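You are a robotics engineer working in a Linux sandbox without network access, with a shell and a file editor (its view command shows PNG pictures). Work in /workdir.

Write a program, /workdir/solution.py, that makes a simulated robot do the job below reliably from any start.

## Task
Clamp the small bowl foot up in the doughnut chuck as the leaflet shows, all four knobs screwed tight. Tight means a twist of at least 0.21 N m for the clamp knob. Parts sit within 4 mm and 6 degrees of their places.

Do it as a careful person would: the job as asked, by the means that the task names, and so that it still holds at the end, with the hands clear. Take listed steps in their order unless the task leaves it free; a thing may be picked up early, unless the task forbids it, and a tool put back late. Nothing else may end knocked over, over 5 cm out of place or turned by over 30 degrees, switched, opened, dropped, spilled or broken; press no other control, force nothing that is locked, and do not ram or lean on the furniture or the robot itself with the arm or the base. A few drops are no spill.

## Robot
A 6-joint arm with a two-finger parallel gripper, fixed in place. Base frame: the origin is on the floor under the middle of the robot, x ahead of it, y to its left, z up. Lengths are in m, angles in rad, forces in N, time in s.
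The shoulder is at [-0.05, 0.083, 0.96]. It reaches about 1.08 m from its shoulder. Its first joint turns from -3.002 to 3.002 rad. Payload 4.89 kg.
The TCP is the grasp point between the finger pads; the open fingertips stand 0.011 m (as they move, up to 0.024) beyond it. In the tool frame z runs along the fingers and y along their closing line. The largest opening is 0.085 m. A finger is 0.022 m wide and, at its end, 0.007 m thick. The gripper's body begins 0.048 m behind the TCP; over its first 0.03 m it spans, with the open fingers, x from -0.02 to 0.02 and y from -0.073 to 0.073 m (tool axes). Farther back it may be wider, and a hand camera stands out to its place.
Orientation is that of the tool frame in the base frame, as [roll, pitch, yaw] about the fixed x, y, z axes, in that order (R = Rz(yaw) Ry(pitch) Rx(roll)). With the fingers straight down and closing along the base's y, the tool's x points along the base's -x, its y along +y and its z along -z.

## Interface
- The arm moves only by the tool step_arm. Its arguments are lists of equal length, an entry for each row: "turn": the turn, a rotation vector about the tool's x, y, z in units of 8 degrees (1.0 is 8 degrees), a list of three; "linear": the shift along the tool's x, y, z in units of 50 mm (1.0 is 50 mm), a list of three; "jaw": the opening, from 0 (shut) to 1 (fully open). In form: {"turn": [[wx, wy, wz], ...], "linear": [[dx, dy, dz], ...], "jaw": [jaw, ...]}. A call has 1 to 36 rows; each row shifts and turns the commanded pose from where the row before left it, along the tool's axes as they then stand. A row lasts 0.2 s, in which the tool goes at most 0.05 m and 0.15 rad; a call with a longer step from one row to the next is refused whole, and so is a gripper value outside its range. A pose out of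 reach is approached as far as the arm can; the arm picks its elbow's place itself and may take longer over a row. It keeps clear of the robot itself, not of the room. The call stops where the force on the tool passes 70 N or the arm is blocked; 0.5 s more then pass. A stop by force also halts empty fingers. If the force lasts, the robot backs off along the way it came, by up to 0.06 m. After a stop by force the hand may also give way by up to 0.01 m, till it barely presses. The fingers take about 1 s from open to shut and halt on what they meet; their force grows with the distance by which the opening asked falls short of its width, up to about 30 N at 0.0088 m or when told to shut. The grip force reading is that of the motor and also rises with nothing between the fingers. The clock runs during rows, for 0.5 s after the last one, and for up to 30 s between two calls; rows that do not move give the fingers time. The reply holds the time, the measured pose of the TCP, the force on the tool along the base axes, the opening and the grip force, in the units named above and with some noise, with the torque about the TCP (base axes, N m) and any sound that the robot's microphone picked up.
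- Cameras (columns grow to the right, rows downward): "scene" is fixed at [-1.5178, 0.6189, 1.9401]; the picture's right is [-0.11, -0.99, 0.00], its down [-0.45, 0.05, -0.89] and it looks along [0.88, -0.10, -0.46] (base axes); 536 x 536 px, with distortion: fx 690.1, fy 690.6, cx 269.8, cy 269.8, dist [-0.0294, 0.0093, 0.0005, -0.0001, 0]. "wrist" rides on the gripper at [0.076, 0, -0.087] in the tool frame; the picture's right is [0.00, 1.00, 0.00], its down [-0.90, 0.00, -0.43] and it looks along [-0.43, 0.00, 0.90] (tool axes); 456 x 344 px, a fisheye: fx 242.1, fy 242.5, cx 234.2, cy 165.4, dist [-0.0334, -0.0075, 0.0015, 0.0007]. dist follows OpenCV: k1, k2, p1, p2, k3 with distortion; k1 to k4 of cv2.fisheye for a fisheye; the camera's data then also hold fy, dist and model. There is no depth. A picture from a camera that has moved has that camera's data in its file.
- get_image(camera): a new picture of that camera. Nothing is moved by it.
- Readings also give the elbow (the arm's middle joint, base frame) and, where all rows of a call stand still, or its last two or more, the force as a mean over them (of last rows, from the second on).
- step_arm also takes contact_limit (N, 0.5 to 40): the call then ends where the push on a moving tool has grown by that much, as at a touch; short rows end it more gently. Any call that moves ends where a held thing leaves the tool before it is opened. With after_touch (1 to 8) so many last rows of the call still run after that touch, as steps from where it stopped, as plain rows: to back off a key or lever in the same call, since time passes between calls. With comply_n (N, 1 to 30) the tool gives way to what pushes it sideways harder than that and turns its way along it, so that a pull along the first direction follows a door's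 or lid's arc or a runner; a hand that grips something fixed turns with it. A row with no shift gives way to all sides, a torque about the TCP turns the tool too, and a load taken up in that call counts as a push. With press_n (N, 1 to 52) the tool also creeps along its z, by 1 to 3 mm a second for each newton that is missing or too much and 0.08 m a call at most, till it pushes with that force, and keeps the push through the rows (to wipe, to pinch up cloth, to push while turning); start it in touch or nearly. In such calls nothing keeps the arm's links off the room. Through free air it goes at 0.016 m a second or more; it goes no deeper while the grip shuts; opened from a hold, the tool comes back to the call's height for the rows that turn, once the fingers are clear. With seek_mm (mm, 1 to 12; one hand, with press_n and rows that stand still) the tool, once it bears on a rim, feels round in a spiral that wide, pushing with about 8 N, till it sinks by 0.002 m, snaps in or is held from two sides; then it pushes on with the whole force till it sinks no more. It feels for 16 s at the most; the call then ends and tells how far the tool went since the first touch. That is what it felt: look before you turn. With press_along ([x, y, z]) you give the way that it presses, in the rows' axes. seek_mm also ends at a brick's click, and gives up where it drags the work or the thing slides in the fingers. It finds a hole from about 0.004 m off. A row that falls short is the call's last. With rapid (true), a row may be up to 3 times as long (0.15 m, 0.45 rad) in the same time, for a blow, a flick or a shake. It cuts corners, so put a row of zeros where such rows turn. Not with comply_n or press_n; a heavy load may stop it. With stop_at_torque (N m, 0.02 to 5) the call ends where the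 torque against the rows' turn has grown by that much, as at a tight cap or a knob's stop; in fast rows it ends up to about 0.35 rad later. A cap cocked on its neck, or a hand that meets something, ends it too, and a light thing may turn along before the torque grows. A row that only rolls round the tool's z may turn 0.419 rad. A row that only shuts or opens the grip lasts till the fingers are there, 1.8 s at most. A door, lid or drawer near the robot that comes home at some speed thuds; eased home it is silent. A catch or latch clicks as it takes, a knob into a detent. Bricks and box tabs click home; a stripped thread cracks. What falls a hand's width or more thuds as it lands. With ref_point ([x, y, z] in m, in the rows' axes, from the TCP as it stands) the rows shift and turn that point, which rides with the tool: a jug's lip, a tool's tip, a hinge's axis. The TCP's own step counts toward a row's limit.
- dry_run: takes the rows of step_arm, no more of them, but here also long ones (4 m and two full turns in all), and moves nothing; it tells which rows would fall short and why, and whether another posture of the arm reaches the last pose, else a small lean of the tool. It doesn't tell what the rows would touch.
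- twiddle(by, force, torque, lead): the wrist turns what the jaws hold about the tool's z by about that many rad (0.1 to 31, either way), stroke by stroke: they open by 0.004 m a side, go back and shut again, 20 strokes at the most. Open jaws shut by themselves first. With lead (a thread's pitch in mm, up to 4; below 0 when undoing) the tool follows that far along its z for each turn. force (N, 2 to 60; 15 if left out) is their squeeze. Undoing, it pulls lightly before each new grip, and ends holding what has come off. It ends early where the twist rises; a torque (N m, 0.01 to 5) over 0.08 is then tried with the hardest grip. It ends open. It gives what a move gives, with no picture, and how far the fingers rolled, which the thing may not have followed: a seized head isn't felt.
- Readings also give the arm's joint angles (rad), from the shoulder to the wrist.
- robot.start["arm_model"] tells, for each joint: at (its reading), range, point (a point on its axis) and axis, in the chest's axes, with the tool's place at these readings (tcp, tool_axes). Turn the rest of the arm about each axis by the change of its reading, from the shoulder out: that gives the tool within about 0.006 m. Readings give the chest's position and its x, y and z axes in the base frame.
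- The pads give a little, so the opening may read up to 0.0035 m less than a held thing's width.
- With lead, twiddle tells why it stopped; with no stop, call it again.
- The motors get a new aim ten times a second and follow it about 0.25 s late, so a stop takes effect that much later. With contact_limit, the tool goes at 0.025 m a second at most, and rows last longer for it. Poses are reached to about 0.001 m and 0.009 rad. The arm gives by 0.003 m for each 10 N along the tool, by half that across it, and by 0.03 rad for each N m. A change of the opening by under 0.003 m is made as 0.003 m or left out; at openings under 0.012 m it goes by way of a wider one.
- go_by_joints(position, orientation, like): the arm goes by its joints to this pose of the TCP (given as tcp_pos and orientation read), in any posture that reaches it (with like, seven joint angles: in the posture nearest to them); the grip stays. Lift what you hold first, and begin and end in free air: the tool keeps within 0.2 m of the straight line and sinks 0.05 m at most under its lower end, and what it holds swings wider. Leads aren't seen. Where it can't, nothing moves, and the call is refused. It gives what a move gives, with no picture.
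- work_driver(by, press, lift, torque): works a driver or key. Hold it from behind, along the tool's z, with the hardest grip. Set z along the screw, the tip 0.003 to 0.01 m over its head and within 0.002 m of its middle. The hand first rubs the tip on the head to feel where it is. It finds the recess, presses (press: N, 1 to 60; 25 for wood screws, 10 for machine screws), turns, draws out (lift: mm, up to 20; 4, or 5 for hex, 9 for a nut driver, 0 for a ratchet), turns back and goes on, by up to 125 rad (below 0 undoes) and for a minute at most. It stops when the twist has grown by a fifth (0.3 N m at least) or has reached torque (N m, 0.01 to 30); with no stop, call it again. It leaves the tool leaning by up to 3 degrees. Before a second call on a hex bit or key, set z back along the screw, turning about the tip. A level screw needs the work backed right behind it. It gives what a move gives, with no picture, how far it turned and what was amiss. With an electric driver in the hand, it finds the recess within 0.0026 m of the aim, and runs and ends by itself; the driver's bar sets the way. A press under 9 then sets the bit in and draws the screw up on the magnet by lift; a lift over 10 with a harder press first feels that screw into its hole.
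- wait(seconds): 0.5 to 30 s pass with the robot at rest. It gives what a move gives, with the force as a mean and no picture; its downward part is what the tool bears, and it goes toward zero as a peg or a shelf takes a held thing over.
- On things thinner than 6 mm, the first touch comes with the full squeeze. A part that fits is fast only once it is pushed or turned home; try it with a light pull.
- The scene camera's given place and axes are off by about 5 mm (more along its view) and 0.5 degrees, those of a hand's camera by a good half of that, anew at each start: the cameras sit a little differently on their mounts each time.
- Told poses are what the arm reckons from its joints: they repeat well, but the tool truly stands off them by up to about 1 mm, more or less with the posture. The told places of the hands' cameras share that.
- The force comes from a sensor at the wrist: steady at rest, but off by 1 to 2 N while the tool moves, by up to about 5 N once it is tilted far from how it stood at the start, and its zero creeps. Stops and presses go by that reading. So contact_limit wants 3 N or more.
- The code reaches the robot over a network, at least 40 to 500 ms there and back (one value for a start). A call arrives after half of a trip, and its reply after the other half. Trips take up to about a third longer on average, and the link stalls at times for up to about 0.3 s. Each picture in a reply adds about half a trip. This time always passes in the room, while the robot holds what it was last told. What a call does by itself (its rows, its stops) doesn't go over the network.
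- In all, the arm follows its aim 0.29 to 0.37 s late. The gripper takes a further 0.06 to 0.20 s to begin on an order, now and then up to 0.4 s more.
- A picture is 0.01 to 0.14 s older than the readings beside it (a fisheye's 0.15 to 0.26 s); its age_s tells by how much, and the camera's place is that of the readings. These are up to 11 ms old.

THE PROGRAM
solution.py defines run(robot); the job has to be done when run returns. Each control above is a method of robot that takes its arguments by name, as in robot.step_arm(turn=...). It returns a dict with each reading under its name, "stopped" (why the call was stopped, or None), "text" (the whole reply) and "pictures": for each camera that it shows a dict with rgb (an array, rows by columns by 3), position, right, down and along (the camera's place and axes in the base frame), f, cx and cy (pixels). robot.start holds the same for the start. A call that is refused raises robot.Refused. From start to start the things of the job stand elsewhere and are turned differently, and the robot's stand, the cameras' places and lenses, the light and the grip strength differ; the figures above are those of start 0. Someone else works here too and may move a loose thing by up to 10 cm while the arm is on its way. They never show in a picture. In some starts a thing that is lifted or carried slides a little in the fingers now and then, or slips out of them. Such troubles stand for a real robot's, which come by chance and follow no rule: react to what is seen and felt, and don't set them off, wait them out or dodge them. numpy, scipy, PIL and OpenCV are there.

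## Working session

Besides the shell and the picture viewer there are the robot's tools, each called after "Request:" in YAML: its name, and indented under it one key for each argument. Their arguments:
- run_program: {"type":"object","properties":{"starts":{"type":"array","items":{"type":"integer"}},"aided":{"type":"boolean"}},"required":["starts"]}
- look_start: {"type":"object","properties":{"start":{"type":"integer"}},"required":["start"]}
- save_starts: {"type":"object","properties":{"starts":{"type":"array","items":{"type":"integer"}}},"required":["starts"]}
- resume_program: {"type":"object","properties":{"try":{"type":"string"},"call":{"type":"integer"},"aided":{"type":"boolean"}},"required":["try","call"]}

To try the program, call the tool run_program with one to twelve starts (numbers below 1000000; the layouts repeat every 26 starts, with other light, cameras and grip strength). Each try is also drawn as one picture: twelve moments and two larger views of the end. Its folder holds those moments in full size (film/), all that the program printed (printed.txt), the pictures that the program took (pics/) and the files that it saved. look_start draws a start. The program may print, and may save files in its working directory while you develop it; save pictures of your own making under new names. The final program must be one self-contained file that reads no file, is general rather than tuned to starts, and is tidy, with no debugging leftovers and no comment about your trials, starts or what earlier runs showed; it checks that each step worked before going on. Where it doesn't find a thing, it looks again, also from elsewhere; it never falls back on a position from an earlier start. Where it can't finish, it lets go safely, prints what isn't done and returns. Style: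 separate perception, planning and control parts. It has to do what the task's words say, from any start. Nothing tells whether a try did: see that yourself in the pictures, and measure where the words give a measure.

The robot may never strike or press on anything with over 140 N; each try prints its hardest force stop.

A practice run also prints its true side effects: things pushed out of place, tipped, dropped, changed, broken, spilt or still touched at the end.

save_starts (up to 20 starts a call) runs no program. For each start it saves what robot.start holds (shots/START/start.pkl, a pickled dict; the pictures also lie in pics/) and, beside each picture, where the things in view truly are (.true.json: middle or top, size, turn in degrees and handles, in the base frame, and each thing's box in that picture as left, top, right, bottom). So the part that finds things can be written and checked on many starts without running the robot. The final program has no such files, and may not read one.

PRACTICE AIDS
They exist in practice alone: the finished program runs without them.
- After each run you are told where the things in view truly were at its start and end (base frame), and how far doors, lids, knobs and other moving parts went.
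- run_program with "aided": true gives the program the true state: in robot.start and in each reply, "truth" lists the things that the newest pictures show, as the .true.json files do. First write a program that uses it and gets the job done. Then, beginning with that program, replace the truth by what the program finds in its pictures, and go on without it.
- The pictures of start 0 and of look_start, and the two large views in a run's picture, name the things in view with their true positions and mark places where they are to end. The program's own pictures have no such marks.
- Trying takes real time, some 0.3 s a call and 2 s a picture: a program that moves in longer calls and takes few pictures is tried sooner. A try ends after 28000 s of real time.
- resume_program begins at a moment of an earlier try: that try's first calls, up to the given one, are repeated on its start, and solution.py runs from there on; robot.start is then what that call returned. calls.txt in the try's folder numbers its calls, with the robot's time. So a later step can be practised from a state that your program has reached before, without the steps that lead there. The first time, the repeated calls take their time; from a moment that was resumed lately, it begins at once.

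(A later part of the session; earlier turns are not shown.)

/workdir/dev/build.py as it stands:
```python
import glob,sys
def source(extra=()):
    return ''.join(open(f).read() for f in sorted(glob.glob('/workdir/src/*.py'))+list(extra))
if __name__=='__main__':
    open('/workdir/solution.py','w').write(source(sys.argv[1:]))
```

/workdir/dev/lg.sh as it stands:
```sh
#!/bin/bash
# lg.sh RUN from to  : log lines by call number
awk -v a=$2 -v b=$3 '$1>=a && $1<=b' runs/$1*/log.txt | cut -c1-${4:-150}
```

```bash
cd /workdir; ls -la view | head -40; ls; dev/lg.sh 035_start175 200 212 | cut -c1-190; grep -E "PRINT|TRACES h|TAKE|ADJ" runs/035_start175/log.txt | cut -c1-150 | sed -n 1,60p | grep -v ADJ
```

```text
total 17748
drwxr-xr-x 2 agent agent    4096 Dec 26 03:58 .
drwxr-xr-x 9 agent agent    4096 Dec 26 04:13 ..
-rw-r--r-- 1 agent agent  607850 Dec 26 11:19 a.png
-rw-r--r-- 1 agent agent 2574629 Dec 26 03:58 b.png
-rw-r--r-- 1 agent agent 2314257 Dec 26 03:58 c.png
-rw-r--r-- 1 agent agent 2480108 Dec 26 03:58 d.png
-rw-r--r-- 1 agent agent 1338912 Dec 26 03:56 far.png
-rw-r--r-- 1 agent agent 1387879 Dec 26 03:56 mid.png
-rw-r--r-- 1 agent agent 4626472 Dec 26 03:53 scenes.png
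-rw-r--r-- 1 agent agent 2820144 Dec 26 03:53 wrists.png
dev
pics
runs
shots
solution.py
src
start0
view
200  579.2 LOOK 58 check_load
200  579.2 HELD stop sleeve moved [-0.  -0.2 -0.2] hits 11 share 0.34 tilt 0.2 yaw 105.2 fit-true [ 0.4 -1.  -0.2] tilt 0 yaw 105.0
201  581.2    step 3  [0.6536 0.5163 0.9751] gap 0.0188 F [ 0.3 -1.2  0.1]    
202  589.0    step 34 {'contact_limit': 4} [0.6542 0.5165 0.848 ] gap 0.0188 F [ 0.1 -0.2  0.8] in row 34: the force on the tool changed by as much as
202  589.0 LOWER True 0.3 mm
203  591.0    step 3  [0.6542 0.5165 0.848 ] gap 0.0308 F [ 0.6 -0.4  0.3]    
204  598.3    step 32 {'contact_limit': 10} [0.6535 0.5153 0.9756] gap 0.0308 F [ 0.6 -0.1  0.3]    
204  598.3 TAKE clamp ring [0.021 0.166 0.006] tilt 0 lean 0 yaw 3 seats True cost -0.0066
205  603.1    step 16  [0.5065 0.6198 0.8327] gap 0.0308 F [ 0.8 -1.   0.6]    
206  605.2    step 3  [0.5065 0.6198 0.8328] gap 0.0720 F [ 0.5 -1.   1.1]    
207  605.2 LOOK 59 take
207  605.2 ADJ [-0.2 -0.2  0. ] fit-true [-0.   0.2  0. ] tilt 0 yaw -57.0
208  607.6    step 3  [0.5065 0.6198 0.8328] gap 0.0720 F [ 0.8 -1.   0.9]    
209  612.3    step 18 {'contact_limit': 6} [0.5063 0.6191 0.7673] gap 0.0720 F [0.1 0.  2.7] in row 18: the force on the tool changed by as much as wa
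210  614.8    step 8  [0.5064 0.6189 0.8324] gap 0.0720 F [ 1.1 -0.2  0.3]    
210  614.8 PRINT Trying again: the hand touched something on its way.
211  618.2    step 12  [0.5447 0.5758 0.9933] gap 0.0720 F [ 0.6 -0.1  1. ]    
212  620.0    step 3  [0.5446 0.5759 0.9933] gap 0.0848 F [ 0.8 -0.4  0.6]    
 53  162.4 TRACES hits 15 share 0.39 tilt 90.0 yaw 60.8 fit-true [ -7.2 108.  -21.6] tilt 0 yaw 76.0 [ 0.215 -0.19   0.009] fill 0.32
 61  191.6 TRACES hits 6 share 0.67 tilt 79.0 yaw 155.9 fit-true [ -4.7 112.8 -13.3] tilt 0 yaw 76.0 [ 0.22  -0.189  0.018] fill 0.30
 63  201.5 TAKE clamp knob [-0.121  0.002  0.009] tilt 0 lean 0 yaw -0 seats False cost 0.0013
 76  238.8 TAKE centring block [-0.081 -0.272  0.02 ] tilt 0 lean 0 yaw -0 seats True cost -0.0031
 91  280.8 TAKE rim pad [0.12  0.49  0.004] tilt 0 lean 0 yaw -15 seats True cost -0.0046
110  329.5 TAKE bowl [-0.117 -0.124  0.03 ] tilt 0 lean 0 yaw -0 seats True cost -0.0018
126  367.9 TAKE cork collar [-0.062  0.411  0.004] tilt 0 lean 0 yaw -0 seats True cost -0.0052
147  416.6 TAKE stop sleeve [ 0.098 -0.111  0.031] tilt 0 lean 0 yaw -0 seats True cost -0.0056
162  460.9 TAKE stop sleeve [ 0.042 -0.266  0.031] tilt 0 lean 0 yaw -45 seats True cost -0.0012
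176  507.8 TAKE stop sleeve [ 0.143 -0.271  0.031] tilt 0 lean 12 yaw -30 seats True cost -0.0008
190  550.6 TAKE stop sleeve [-0.172 -0.356  0.031] tilt 0 lean 12 yaw -75 seats True cost 0.0080
204  598.3 TAKE clamp ring [0.021 0.166 0.006] tilt 0 lean 0 yaw 3 seats True cost -0.0066
210  614.8 PRINT Trying again: the hand touched something on its way.
220  649.2 TRACES hits 498 share 0.78 tilt 0.1 yaw 167.6 fit-true [-0.1  0.1 -0.3] tilt 0 yaw -57.0 [-0.008  0.155  0.006] fill 0.85
220  649.2 TAKE clamp ring [-0.008  0.155  0.006] tilt 0 lean 0 yaw 3 seats True cost -0.0062
238  695.4 TAKE clamp knob [-0.131  0.215  0.009] tilt 0 lean 0 yaw -0 seats True cost -0.0061
265  919.5 TAKE clamp knob [-0.042  0.31   0.009] tilt 0 lean 0 yaw -0 seats True cost -0.0061
289 1138.7 TAKE clamp knob [ 0.001 -0.166  0.009] tilt 0 lean 0 yaw 30 seats True cost -0.0051
318 1366.7 TAKE clamp knob [-0.139  0.062  0.009] tilt 0 lean 0 yaw 15 seats True cost -0.0022
371 1689.6 PRINT Done: the bowl is clamped and all four knobs are tight.
```

View /workdir/view/mid.png

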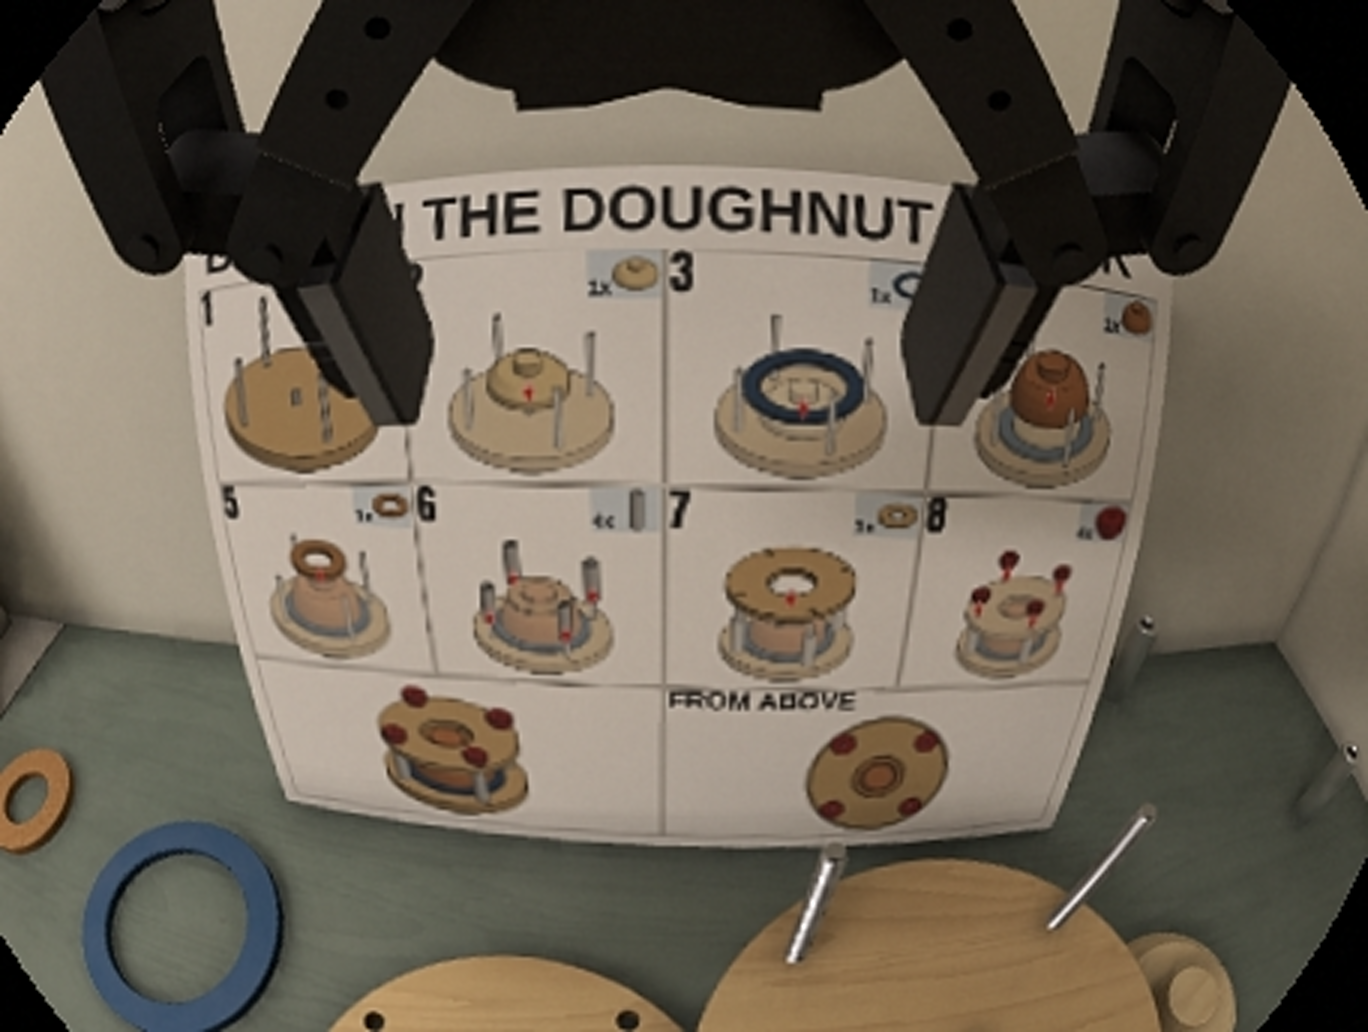

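```bash
cd /workdir; grep -E "twid" runs/035_start174/log.txt | cut -c1-420 | head -8;  grep -E "twid" runs/035_start174/log.txt | cut -c1-420 | tail -4
```

```text
172  492.1    twid 0 {'by': 3, 'force': 15, 'torque': 0.32, 'lead': 1.25} [0.6564 0.4556 0.9061] gap 0.0467 F [ 0.3  0.3 -0.9]  M [-0.04, 0.05, 0.0] est position: [0.0001, 0.0, 0.96] chest axes: [[1.0, 0.0, 0.0], [0.0, 1.0, 0.0], [0.0, 0.0, 1.0]] fingers rolled: 3.002 strokes: 3  
174  559.6    twid 0 {'by': 20, 'force': 15, 'torque': 0.32, 'lead': 1.25} [0.6562 0.4553 0.9034] gap 0.0476 F [ 0.1  0.1 -0.3]  M [-0.01, 0.01, -0.01] st position: [0.0001, 0.0, 0.96] chest axes: [[1.0, 0.0, 0.0], [0.0, 1.0, 0.0], [0.0, 0.0, 1.0]] fingers rolled: 17.802 strokes: 7  
177  627.9    twid 0 {'by': 20, 'force': 15, 'torque': 0.32, 'lead': 1.25} [0.6563 0.4552 0.8987] gap 0.0476 F [-0.3  0.5  0.2]  M [-0.06, -0.04, 0.0] t position: [0.0001, 0.0, 0.96] chest axes: [[1.0, 0.0, 0.0], [0.0, 1.0, 0.0], [0.0, 0.0, 1.0]] fingers rolled: 15.708 strokes: 6  
180  656.0    twid 0 {'by': 20, 'force': 15, 'torque': 0.32, 'lead': 1.25} [0.6562 0.4555 0.8999] gap 0.0472 F [0.  0.3 0.2] t at the wrist rose to the torque asked for M [-0.02, 0.0, -0.01] est position: [0.0001, 0.0, 0.96] chest axes: [[1.0, 0.0, 0.0], [0.0, 1.0, 0.0], [0.0, 0.0, 1.0]] fingers rolled: 1.431 strokes: 3 stopped: the twist at the wrist rose to the torque asked for  
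197  700.6    twid 0 {'by': 3, 'force': 15, 'torque': 0.32, 'lead': 1.25} [0.735  0.3758 0.9056] gap 0.0476 F [ 0.3  0.  -0.6]  M [0.01, 0.04, 0.0] st position: [0.0001, 0.0, 0.96] chest axes: [[1.0, 0.0, 0.0], [0.0, 1.0, 0.0], [0.0, 0.0, 1.0]] fingers rolled: 3.002 strokes: 2  
202  770.6    twid 0 {'by': 20, 'force': 15, 'torque': 0.32, 'lead': 1.25} [0.7353 0.3762 0.9033] gap 0.0476 F [ 0.3  0.3 -0.4]  M [-0.03, 0.05, 0.0] st position: [0.0001, 0.0, 0.96] chest axes: [[1.0, 0.0, 0.0], [0.0, 1.0, 0.0], [0.0, 0.0, 1.0]] fingers rolled: 15.882 strokes: 6  
204  836.8    twid 0 {'by': 20, 'force': 15, 'torque': 0.32, 'lead': 1.25} [0.735  0.3763 0.9003] gap 0.0476 F [ 0.6  0.7 -0.3]  M [-0.08, 0.09, 0.0] est position: [0.0001, 0.0, 0.96] chest axes: [[1.0, 0.0, 0.0], [0.0, 1.0, 0.0], [0.0, 0.0, 1.0]] fingers rolled: 15.708 strokes: 6  
206  875.0    twid 0 {'by': 20, 'force': 15, 'torque': 0.32, 'lead': 1.25} [0.7358 0.3764 0.8995] gap 0.0472 F [-0.1  0.1 -0.1] t at the wrist rose to the torque asked for M [0.02, -0.01, -0.01] hest position: [0.0001, 0.0, 0.96] chest axes: [[1.0, 0.0, 0.0], [0.0, 1.0, 0.0], [0.0, 0.0, 1.0]] fingers rolled: 4.276 strokes: 4 stopped: the twist at the wrist rose to the torque asked for  
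259 1326.2    twid 0 {'by': 3, 'force': 15, 'torque': 0.32, 'lead': 1.25} [0.7358 0.3767 0.8978] gap 0.0472 F [ 0.5  0.1 -0.2] t at the wrist rose to the torque asked for M [0.0, 0.08, -0.01] est position: [0.0001, 0.0, 0.96] chest axes: [[1.0, 0.0, 0.0], [0.0, 1.0, 0.0], [0.0, 0.0, 1.0]] fingers rolled: 0.0 strokes: 2 stopped: the twist at the wrist rose to the torque asked for  
265 1349.3    twid 0 {'by': 3, 'force': 15, 'torque': 0.32, 'lead': 1.25} [0.5779 0.3767 0.8984] gap 0.0472 F [ 0.1  0.1 -0.2] t at the wrist rose to the torque asked for M [0.01, 0.01, 0.0] t position: [0.0001, 0.0, 0.96] chest axes: [[1.0, 0.0, 0.0], [0.0, 1.0, 0.0], [0.0, 0.0, 1.0]] fingers rolled: 0.157 strokes: 2 stopped: the twist at the wrist rose to the torque asked for  
271 1371.3    twid 0 {'by': 3, 'force': 15, 'torque': 0.32, 'lead': 1.25} [0.6574 0.456  0.897 ] gap 0.0472 F [ 0.9 -0.5  0.5] t at the wrist rose to the torque asked for M [0.08, 0.13, 0.0] est position: [0.0001, 0.0, 0.96] chest axes: [[1.0, 0.0, 0.0], [0.0, 1.0, 0.0], [0.0, 0.0, 1.0]] fingers rolled: 0.0 strokes: 2 stopped: the twist at the wrist rose to the torque asked for  
277 1393.9    twid 0 {'by': 3, 'force': 15, 'torque': 0.32, 'lead': 1.25} [0.6572 0.2981 0.8968] gap 0.0472 F [-0.2  0.2  0. ] t at the wrist rose to the torque asked for M [-0.02, -0.02, 0.0] hest position: [0.0001, 0.0, 0.96] chest axes: [[1.0, 0.0, 0.0], [0.0, 1.0, 0.0], [0.0, 0.0, 1.0]] fingers rolled: 0.0 strokes: 2 stopped: the twist at the wrist rose to the torque asked for  
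```

```bash
cd /workdir && python3 dev/build.py && wc -l solution.py && sed -n 1,520p solution.py
```

```text
2132 solution.py
"""Clamp the small bowl, foot up, in the doughnut chuck.

The leaflet's order: centring block, rim pad, bowl, cork collar, four stop
sleeves, clamp ring, four clamp knobs.

The file has four parts: perception (pictures to places), planning (places to
poses and paths), control (poses to calls of the robot) and the job itself.
Lengths are in metres, angles in radians, forces in newtons.
"""
from contextlib import suppress
from dataclasses import dataclass, replace
from functools import cached_property, lru_cache
from itertools import product

import cv2
import numpy as np
from scipy import ndimage
from scipy.optimize import least_squares
from scipy.spatial.transform import Rotation

UP = np.array([0.0, 0.0, 1.0])
BENCH_Z = 0.74


class Trouble(Exception):
    """A step did not work; the message says what was seen or felt."""


class Slipped(Trouble):
    """The part that was held is no longer in the fingers."""


class Hopeless(Trouble):
    """Trying again would not help."""


def unit(vector):
    return vector / np.maximum(np.linalg.norm(vector, axis=-1, keepdims=True), 1e-12)


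def wrap(angle, period=2 * np.pi):
    return (angle + period / 2) % period - period / 2


def heading(angle):
    """Level unit vector (or vectors) at this angle from the base's x."""
    return np.stack([np.cos(angle), np.sin(angle), np.zeros_like(angle)], -1)


def bearing(vector):
    return np.arctan2(vector[1], vector[0])


def at_height(point, z):
    return np.array([point[0], point[1], z])


def apart(a, b):
    """Level distance between two points."""
    return float(np.hypot(a[0] - b[0], a[1] - b[1]))


def angle_between(a, b):
    return float(np.arctan2(np.linalg.norm(np.cross(a, b)), a @ b))


def turn(rotation_vector):
    return Rotation.from_rotvec(rotation_vector).as_matrix()


def turn_vector(matrix):
    return Rotation.from_matrix(matrix).as_rotvec()


@dataclass
class Pose:
    """Place and axes of the tool in the base frame."""
    p: np.ndarray
    R: np.ndarray

    @staticmethod
    def hand(p, yaw, lean=0.0):
        """Fingers down, camera facing `yaw`; `lean` swings the fingertips that way."""
        down = np.diag([-1.0, 1.0, -1.0])
        return Pose(np.array(p, float), turn(UP * yaw) @ down @ turn([0, -lean, 0]))

    @property
    def yaw(self):
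        return bearing(self.R[:, 1]) - np.pi / 2

    def shifted(self, shift):
        return Pose(self.p + shift, self.R)

    def nudged(self, twist):
        """Shifted by twist[:3] and turned about its own origin by twist[3:], both in base axes."""
        return Pose(self.p + twist[:3], turn(twist[3:]) @ self.R)

    def near(self, other, distance, angle):
        return np.linalg.norm(self.p - other.p) < distance and np.trace(self.R.T @ other.R) > 1 + 2 * np.cos(angle)

    def __matmul__(self, other):
        return Pose(self.to_base(other.p), self.R @ other.R)

    def inverse(self):
        return Pose(-self.p @ self.R, self.R.T)

    def to_base(self, points):
        return self.p + np.asarray(points) @ self.R.T

    def to_tool(self, points):
        return (np.asarray(points) - self.p) @ self.R


def standing(place, yaw=0.0):
    """Frame of a thing that stands level."""
    return Pose(np.array(place, float), turn(UP * yaw))


# ------------------------------------------------------------------- the parts

# Tints of the materials (see `tint`), as differences from the bench's green.
WOOD = np.array([0.232, -0.225, 0.3])
PALE_WOOD = np.array([0.195, -0.188, 0.2])
RUBBER = np.array([-0.24, 0.37, -0.17])
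CORK = np.array([0.36, -0.34, 0.19])
CHERRY = np.array([0.49, -0.31, -0.15])
RED = np.array([1.0, 0.06, -0.5])
PAPER = np.array([0.10, 0.055, 0.35])
STEEL = np.array([0.1, 0.06, 0.3])

# The chuck's frame lies in the middle of its disc's top, with a stud on its x axis.
CHUCK_Z, CHUCK_RADIUS, CHUCK_THICKNESS = BENCH_Z + 0.056, 0.096, 0.018
STUDS = 0.079 * heading(np.arange(4) * np.pi / 2)
STUD_RADIUS, STUD_HEIGHT, PIN_HEIGHT = 0.004, 0.084, 0.015


@dataclass(frozen=True, eq=False)
class Kind:
    """A turned part; its frame lies in the middle of its underside."""
    name: str
    material: np.ndarray
    profile: tuple
    bore: float = 0.0

    @property
    def radius(self):
        return max(radius for radius, _ in self.profile)

    @property
    def height(self):
        return self.profile[-1][1]


BLOCK = Kind("centring block", PALE_WOOD,
             ((0.048, 0), (0.048, 0.014), (0.036, 0.028), (0.016, 0.028), (0.016, 0.040)))
PAD = Kind("rim pad", RUBBER, ((0.068, 0), (0.068, 0.008)), bore=0.049)
BOWL = Kind("bowl", CHERRY, ((0.0554, 0), (0.0554, 0.012), (0.053, 0.024), (0.0487, 0.035), (0.0415, 0.046),
                             (0.022, 0.046), (0.022, 0.060)))
COLLAR = Kind("cork collar", CORK, ((0.044, 0), (0.044, 0.008)), bore=0.023)
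SLEEVE = Kind("stop sleeve", STEEL, ((0.0094, 0), (0.0094, 0.062)), bore=0.0045)
RING = Kind("clamp ring", WOOD, ((0.092, 0), (0.092, 0.012)), bore=0.034)
KNOB = Kind("clamp knob", RED, ((0.011, 0), (0.011, 0.006), (0.0153, 0.007), (0.0153, 0.018)), bore=0.0036)
RING_HOLE, KNOB_MOUTH = 0.005, 0.0044
THREAD, LEAD = 0.008, 0.00125   # how far a knob is screwed down, and by how much in one turn
DISC = Kind("chuck", WOOD, ((CHUCK_RADIUS, 0), (CHUCK_RADIUS, CHUCK_THICKNESS)))
STUD = Kind("stud", STEEL, ((STUD_RADIUS, 0), (STUD_RADIUS, STUD_HEIGHT)))

# The leaflet's order, and for each part the places of its underside in the chuck's frame.
SEATS = {BLOCK: [0 * UP], PAD: [0 * UP], BOWL: [0.008 * UP], COLLAR: [0.054 * UP], SLEEVE: list(STUDS),
         RING: [0.062 * UP], KNOB: list(STUDS + 0.074 * UP)}
PARTS = tuple(SEATS)
FLAT, SYMMETRIC = (PAD, COLLAR, RING), (PAD, COLLAR, RING, SLEEVE)


@dataclass(eq=False)
class Thing:
    kind: Kind
    frame: Pose

    @property
    def middle(self):
        return self.frame.to_base(UP * self.kind.height / 2)

    @property
    def tilt(self):
        return angle_between(self.frame.R[:, 2], UP)

    @property
    def on_its_side(self):
        return self.kind in (SLEEVE, KNOB) and abs(np.cos(self.tilt)) < 0.7

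    @property
    def stands_on_bench(self):
        return self.tilt < 0.001 and abs(self.frame.p[2] - BENCH_Z) < 0.0005

    def overlaps(self, other):
        """Whether another of its kind could not be where it is said to be, as this one is in the way."""
        x, y, z = (other.middle - self.middle) @ self.frame.R
        return np.hypot(x, y) < 1.7 * self.kind.radius and abs(z) < max(1.5 * self.kind.radius, 0.8 * self.kind.height)

    def flipped(self):
        """The same body, taken to stand on its other end."""
        return Thing(self.kind, self.frame @ Pose(UP * self.kind.height, np.diag([1.0, -1.0, -1.0])))

    def resting(self):
        """Its stable poses on the bench at about this place."""
        kind, place, yaw = self.kind, at_height(self.middle, BENCH_Z), bearing(self.frame.R[:, 2])
        upright = Thing(kind, standing(place))
        spins = {KNOB: np.arange(8) * np.pi / 4, SLEEVE: (0, 0.3, -0.3)}.get(kind, ())
        lying = [along(kind, place + UP * kind.radius, heading(yaw + spin)) for spin in spins]
        return [upright] + [upright.flipped()] * (kind not in SYMMETRIC) + lying

    def surface(self, faces=True):
        """Points about 10 mm apart on the part's flank, and on the faces of a flat one."""
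        profile = np.array(self.kind.profile)
        if faces and self.kind in FLAT:
            profile = np.array([(self.kind.bore, 0), *profile, (self.kind.bore, self.kind.height)])
        steps = np.r_[0, np.cumsum(np.linalg.norm(np.diff(profile, axis=0), axis=1))]
        marks = np.union1d(steps, np.arange(0, steps[-1], 0.012))
        rings = zip(np.interp(marks, steps, profile[:, 0]), np.interp(marks, steps, profile[:, 1]))
        return self.frame.to_base(np.concatenate([circle(radius, height, max(8, int(radius * 700)))[0]
                                                  for radius, height in rings]))


def frames_along(axes):
    """Rotation matrices whose z lies along these directions."""
    side = unit(np.cross(axes, [0.31, 0.95, 0.02]))
    return np.stack([side, np.cross(axes, side), axes], -1)


def along(kind, middle, axis):
    return Thing(kind, Pose(middle - axis * kind.height / 2, frames_along(axis)))


# ------------------------------------------------------------------ perception

CAMERA, CAMERA_AXIS, OPEN = np.array([0.076, 0.0, -0.087]), np.array([-0.43, 0.0, 0.9]), 0.085


def finger_reach(gap):
    """How far the fingertips stand beyond the TCP; they swing on parallel links."""
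    return np.sqrt(0.0572 ** 2 - (gap / 2 - 0.0049) ** 2) - 0.0318


def hand_boxes(gap):
    """The gripper as boxes (low corner, high corner) in the tool frame."""
    tip, half = finger_reach(gap), gap / 2
    boxes = [((-0.020, -0.045, -0.098), (0.020, 0.045, -0.050))]
    for x, y0, y1, z0, z1 in ((0.011, half, half + 0.009, tip - 0.005, tip),
                              (0.011, half, half + 0.014, tip - 0.039, tip - 0.005),
                              (0.014, half - 0.002, half + 0.031, -0.050, tip - 0.039),
                              (0.020, max(half - 0.012, 0.009), half + 0.012, -0.050, tip - 0.050),
                              (0.011, 0.045, max(0.066, half + 0.031), -0.085, -0.042)):
        boxes += [((-x, y0, z0), (x, y1, z1)), ((-x, -y1, z0), (x, -y0, z1))]
    return np.array(boxes)


def tint(rgb):
    """Log red/green, log blue/green and log green: a colour cast only shifts these."""
    logs = np.log(np.maximum(rgb, 0) + 4.0)
    return np.stack([logs[..., 0] - logs[..., 1], logs[..., 2] - logs[..., 1], logs[..., 1]], -1)


def in_sight(points, eye, screens):
    """Which points are not hidden from the eye by any of these level discs (middle, radius)."""
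    to_eye, clear = eye - points, np.ones(points.shape[:-1], bool)
    for middle, radius in screens:
        rise = middle[2] - points[..., 2]
        crossing = points[..., :2] + to_eye[..., :2] * (rise / to_eye[..., 2])[..., None]
        clear &= (rise < 0.002) | (np.sum((crossing - middle[:2]) ** 2, -1) > (radius + 0.002) ** 2)
    return clear


def look_up(image, spots):
    """An image's values between its pixels; 0 outside it."""
    flat = spots.reshape(-1, 2).astype(np.float32)
    values = cv2.remap(image, np.resize(flat, (len(flat) // 1024 + 1, 1024, 2)), None, cv2.INTER_LINEAR)
    return values.reshape(-1, *image.shape[2:])[:len(flat)].reshape(*spots.shape[:-1], *image.shape[2:])


class View:
    """A picture with its camera.

    `mount` corrects the camera's told place and axes. `screens` are level discs
    (middle, radius) that are known to hide what lies behind them.
    """

    def __init__(self, picture, mount=None, tool=None, gap=None):
        self.rgb, self.screens = picture["rgb"].astype(np.float32), []
        self.mount = np.zeros(6) if mount is None else mount
        self.tool, self.gap = tool, gap
        # Taken from the tool's pose, a hand camera's place agrees best with where the fingers are.
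        self.told_place = np.array(picture["position"], float) if tool is None else tool.to_base(CAMERA)
        axes = np.array([picture["right"], picture["down"], picture["along"]], float)
        self.told_axes = Rotation.from_matrix(axes.T).as_matrix()
        self.focal = np.array([picture["f"], picture["fy"]], float)
        self.centre = np.array([picture["cx"], picture["cy"]], float) - 0.5
        self.dist = np.array(picture["dist"], float)
        self.fisheye = picture["model"] == "fisheye"
        self.usable = self._usable_pixels()

    @property
    def place(self):
        return self.told_place + self.told_axes @ self.mount[:3]

    @property
    def axes(self):
        return self.told_axes @ turn(self.mount[3:])

    def _usable_pixels(self):
        """1 where a pixel shows the room, 0 on the picture's border and on the gripper."""
        height, width = self.rgb.shape[:2]
        usable = np.zeros((height, width), np.float32)
        usable[2:-2, 2:-2] = 1
        if self.tool is None:
            return usable
        spots = np.moveaxis(np.mgrid[0:width:2, 0:height:2], 0, -1) + 0.5
        hidden = np.linalg.norm(spots - self.centre, axis=-1) > self.focal[0]
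        eye, rays = self.tool.to_tool(self.place), self.rays(spots) @ self.tool.R + 1e-12
        margin = 0.0015 if self.mount.any() else 0.004
        for low, high in hand_boxes(self.gap):
            near, far = (low - margin - eye) / rays, (high + margin - eye) / rays
            hidden |= np.minimum(near, far).max(-1) < np.maximum(near, far).min(-1)
        return usable * ~np.kron(hidden.T, np.ones((2, 2), bool))[:height, :width]

    def _bend(self, value):
        """The lens's distortion of an angle (fisheye) or a slope (plain lens)."""
        k = self.dist
        return value * np.polyval([k[3], k[2], k[1], k[0], 1] if self.fisheye else [k[4], k[1], k[0], 1], value ** 2)

    def rays(self, spots):
        flat = (np.asarray(spots, float) - self.centre) / self.focal
        bent = np.maximum(np.linalg.norm(flat, axis=-1, keepdims=True), 1e-9)
        straight = bent
        for _ in range(5):
            straight = straight * bent / self._bend(straight)
        angle = straight if self.fisheye else np.arctan(straight)
        return np.concatenate([flat / bent * np.sin(angle), np.cos(angle)], -1) @ self.axes.T

    def project(self, points):
        local = (np.asarray(points, float) - self.place) @ self.axes
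        flat, depth = local[..., :2], local[..., 2:]
        radius = np.maximum(np.linalg.norm(flat, axis=-1, keepdims=True), 1e-12)
        angle = np.arctan2(radius, depth)
        bent = self._bend(np.minimum(angle, 1.6) if self.fisheye else np.tan(np.minimum(angle, 1.1)))
        return flat / radius * bent * self.focal + self.centre

    def pixels(self, spots):
        """Colours at picture positions, and whether each is a usable one."""
        return look_up(self.rgb, spots), look_up(self.usable, spots) > 0.99

    def on_level(self, z):
        """For each pixel, where its ray comes down to this height (far off if it never does)."""
        rays = self.rays(np.moveaxis(np.indices(self.usable.shape)[::-1], 0, -1))
        return self.place + rays * (z - self.place[2]) / np.minimum(rays[..., 2:], -0.01)

    def cover(self, thing):
        """Mask of the pixels that a thing covers."""
        def rim(radius, height):
            return np.round(self.project(thing.frame.to_base(circle(radius, height, 36)[0]))).astype(np.int32)

        mask, kind = np.zeros(self.usable.shape, np.uint8), thing.kind
        if (thing.middle - self.place) @ self.axes[:, 2] > 0:
            for low, high in zip(kind.profile, kind.profile[1:]):
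                cv2.fillConvexPoly(mask, cv2.convexHull(np.concatenate([rim(*low), rim(*high)])), 1)
            if kind in FLAT:
                holes = [cv2.fillPoly(np.zeros_like(mask), [rim(kind.bore, end)], 1) for end in (0, kind.height)]
                mask[(holes[0] & holes[1]) > 0] = 0
        return mask > 0

    @cached_property
    def well_inside(self):
        return cv2.erode(self.usable, np.ones((25, 25))) > 0

    def shows(self, points, tool=None):
        """From 0 to 1, how well this camera would show points were the tool at `tool`: best near by and from above."""
        motion = self.tool @ (tool or self.tool).inverse()
        eye = motion.to_tool(self.place)
        spots = np.clip(self.project(motion.to_base(points)), 0, np.array(self.usable.shape[::-1]) - 1).astype(int)
        distance = np.linalg.norm(eye - points, axis=-1)
        seen = self.well_inside[spots[:, 1], spots[:, 0]] & (distance < 0.42) & in_sight(points, eye, self.screens)
        return seen * np.interp((eye[2] - points[:, 2]) / distance, (0.3, 0.72), (0, 1))

    def sample(self, points):
        colours, seen = self.pixels(self.project(points))
        return colours, seen & in_sight(points, self.place, self.screens)


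class Grid:
    """Level square cells round a point; the first index runs along `yaw`."""

    def __init__(self, middle, half_length, half_width, cell, yaw=0.0):
        self.middle, self.cell = at_height(middle, 0.0), cell
        self.axes = heading(np.array([yaw, yaw + np.pi / 2]))
        self.half = np.round(np.array([half_length, half_width]) / cell).astype(int)
        self.shape = tuple(2 * self.half + 1)

    def point(self, index, z):
        return self.middle + (np.asarray(index) - self.half) * self.cell @ self.axes + z * UP

    def points(self, z):
        return self.point(np.moveaxis(np.indices(self.shape), 0, -1), z)

    def index(self, points):
        return (np.asarray(points) - self.middle) @ self.axes.T / self.cell + self.half

    def ring_mean(self, values, inner, outer):
        """For each cell, the mean of `values` over a ring round it (a disc for inner <= 0)."""
        size = int(outer / self.cell) + 1
        radius = np.hypot(*np.mgrid[-size:size + 1, -size:size + 1])
        kernel = np.clip(outer / self.cell - radius + 0.5, 0, 1)
        if inner > 0:
            kernel *= np.clip(radius - inner / self.cell + 0.5, 0, 1)
        return cv2.filter2D(values.astype(np.float32), -1, (kernel / kernel.sum()).astype(np.float32),
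                            borderType=cv2.BORDER_CONSTANT)


def likeness(shade, material, spread, darkest=-0.6):
    """0 to 1: how well tints (as differences from the bench's) match a material."""
    miss = np.sum((shade[..., :2] - material[:2]) ** 2, -1)
    return np.exp(-miss / (2 * spread ** 2)) * (shade[..., 2] > material[2] + darkest)


def bench_tint(view):
    """Tint of the bench top: the greenest large patch at bench height within the arm's reach."""
    points = Grid(np.zeros(3), 1.1, 1.1, 0.006).points(BENCH_Z)
    colours, seen = view.sample(points)
    tints = tint(cv2.blur(colours, (3, 3)))
    tints = tints[ndimage.binary_erosion(seen) & (tints[..., 2] > 3.7) & (tints[..., 1] < 0.05)
                  & (np.linalg.norm(points[..., :2], axis=-1) > 0.35)]
    if len(tints) < 500:
        return None
    warmth = tints[:, 0] + 0.5 * tints[:, 1]
    middle = np.median(tints[warmth <= np.percentile(warmth, 12)], 0)
    for _ in range(6):
        miss = np.linalg.norm(tints[:, :2] - middle[:2], axis=1)
        middle = np.median(tints[miss <= max(0.04, miss.min())], 0)
    return middle


def spot_chuck(view, bench):
    """Rough middle of the whole wooden disc that is the chuck, and a score from 0 to 1."""
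    grid = Grid(np.zeros(3), 1.15, 1.15, 0.005)
    points = grid.points(CHUCK_Z)
    colours, seen = view.sample(points)
    wood = likeness(tint(cv2.blur(colours, (3, 3))) - bench, WOOD, 0.09) * seen
    score = (0.5 * grid.ring_mean(wood, 0.04, CHUCK_RADIUS) + 0.5 * grid.ring_mean(wood, 0, 0.035)
             - 0.7 * grid.ring_mean(wood, CHUCK_RADIUS + 0.005, CHUCK_RADIUS + 0.03))
    score[np.abs(np.linalg.norm(points[..., :2], axis=-1) - 0.7) > 0.35] = 0
    best = np.unravel_index(score.argmax(), score.shape)
    return points[best], float(score[best])


def bare_bench(view, bench, grid):
    """Cells in which a view shows bare bench."""
    colours, seen = view.sample(grid.points(BENCH_Z))
    shade = tint(cv2.blur(colours, (3, 3))) - bench
    return seen & (np.linalg.norm(shade[..., :2], axis=-1) < 0.06) & (np.abs(shade[..., 2] + 0.3) < 0.7)


def large_patches(mask, least):
    """The patches of a mask that are not thin and have at least so many cells."""
    labels, _ = ndimage.label(ndimage.binary_opening(mask, iterations=2))
    return (labels > 0) & (np.bincount(labels.ravel()) >= least)[labels]


def bench_cells(views, bench, grid):
    """Cells of bare bench, in patches that reach to near the grid's middle."""
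    bare = large_patches(np.any([bare_bench(view, bench, grid) for view in views], 0), 0.01 / grid.cell ** 2)
    labels, _ = ndimage.label(bare)
    near = np.linalg.norm(grid.points(0.0) - grid.middle, axis=-1) < 0.25
    if not (bare & near).any():
        raise Trouble("no bench in view")
    return np.isin(labels, labels[bare & near])


def bench_facing(view, bench, chuck):
    """Yaw that looks straight across the bench: square to its edge on the robot's side."""
    grid = Grid(chuck, 0.6, 0.6, 0.005)
    cells = np.argwhere(bench_cells([view], bench, grid))
    points = grid.point(cells, 0.0)
    yaws = bearing(chuck) + np.radians(np.arange(-50, 50, 0.5))
    depths = points @ heading(yaws).T
    fronts = np.percentile(depths, 0.2, axis=0)
    return yaws[np.argmax(np.sum(depths < fronts + 0.02, axis=0))]


@dataclass
class Bench:
    """The bench top, in a frame whose x runs across it, away from the robot.

    Walls are taken to stand at its back and at its ends. `cards` holds the
    leaflets that lean on it, each as (foot's x, right end's y, left end's y).
    """
    frame: Pose
    low: np.ndarray
    high: np.ndarray
    cards: list

    @property
    def yaw(self):
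        return bearing(self.frame.R[:, 0])

    def room_at(self, points):
        """How far points lie inside the bench's open top."""
        flat = self.frame.to_tool(points)[..., :2]
        room = np.minimum(flat - self.low, self.high - flat).min(-1)
        for foot, right, left in self.cards:
            outside = np.stack([foot - flat[..., 0], right - flat[..., 1], flat[..., 1] - left])
            room = np.minimum(room, outside.max(0))
        return room


def measure_bench(views, bench, chuck, yaw):
    grid = Grid(chuck, 0.45, 1.0, 0.005, yaw)
    frame, points = standing(at_height(chuck, BENCH_Z), yaw), grid.points(BENCH_Z)
    flat = frame.to_tool(points)[..., :2]
    bare = bench_cells(views, bench, grid)
    low, high = np.percentile(flat[bare], [0.1, 99.9], axis=0)
    paper = np.any([seen & (likeness(tint(cv2.blur(colours, (2, 2))) - bench, PAPER, 0.035) > 0.4)
```

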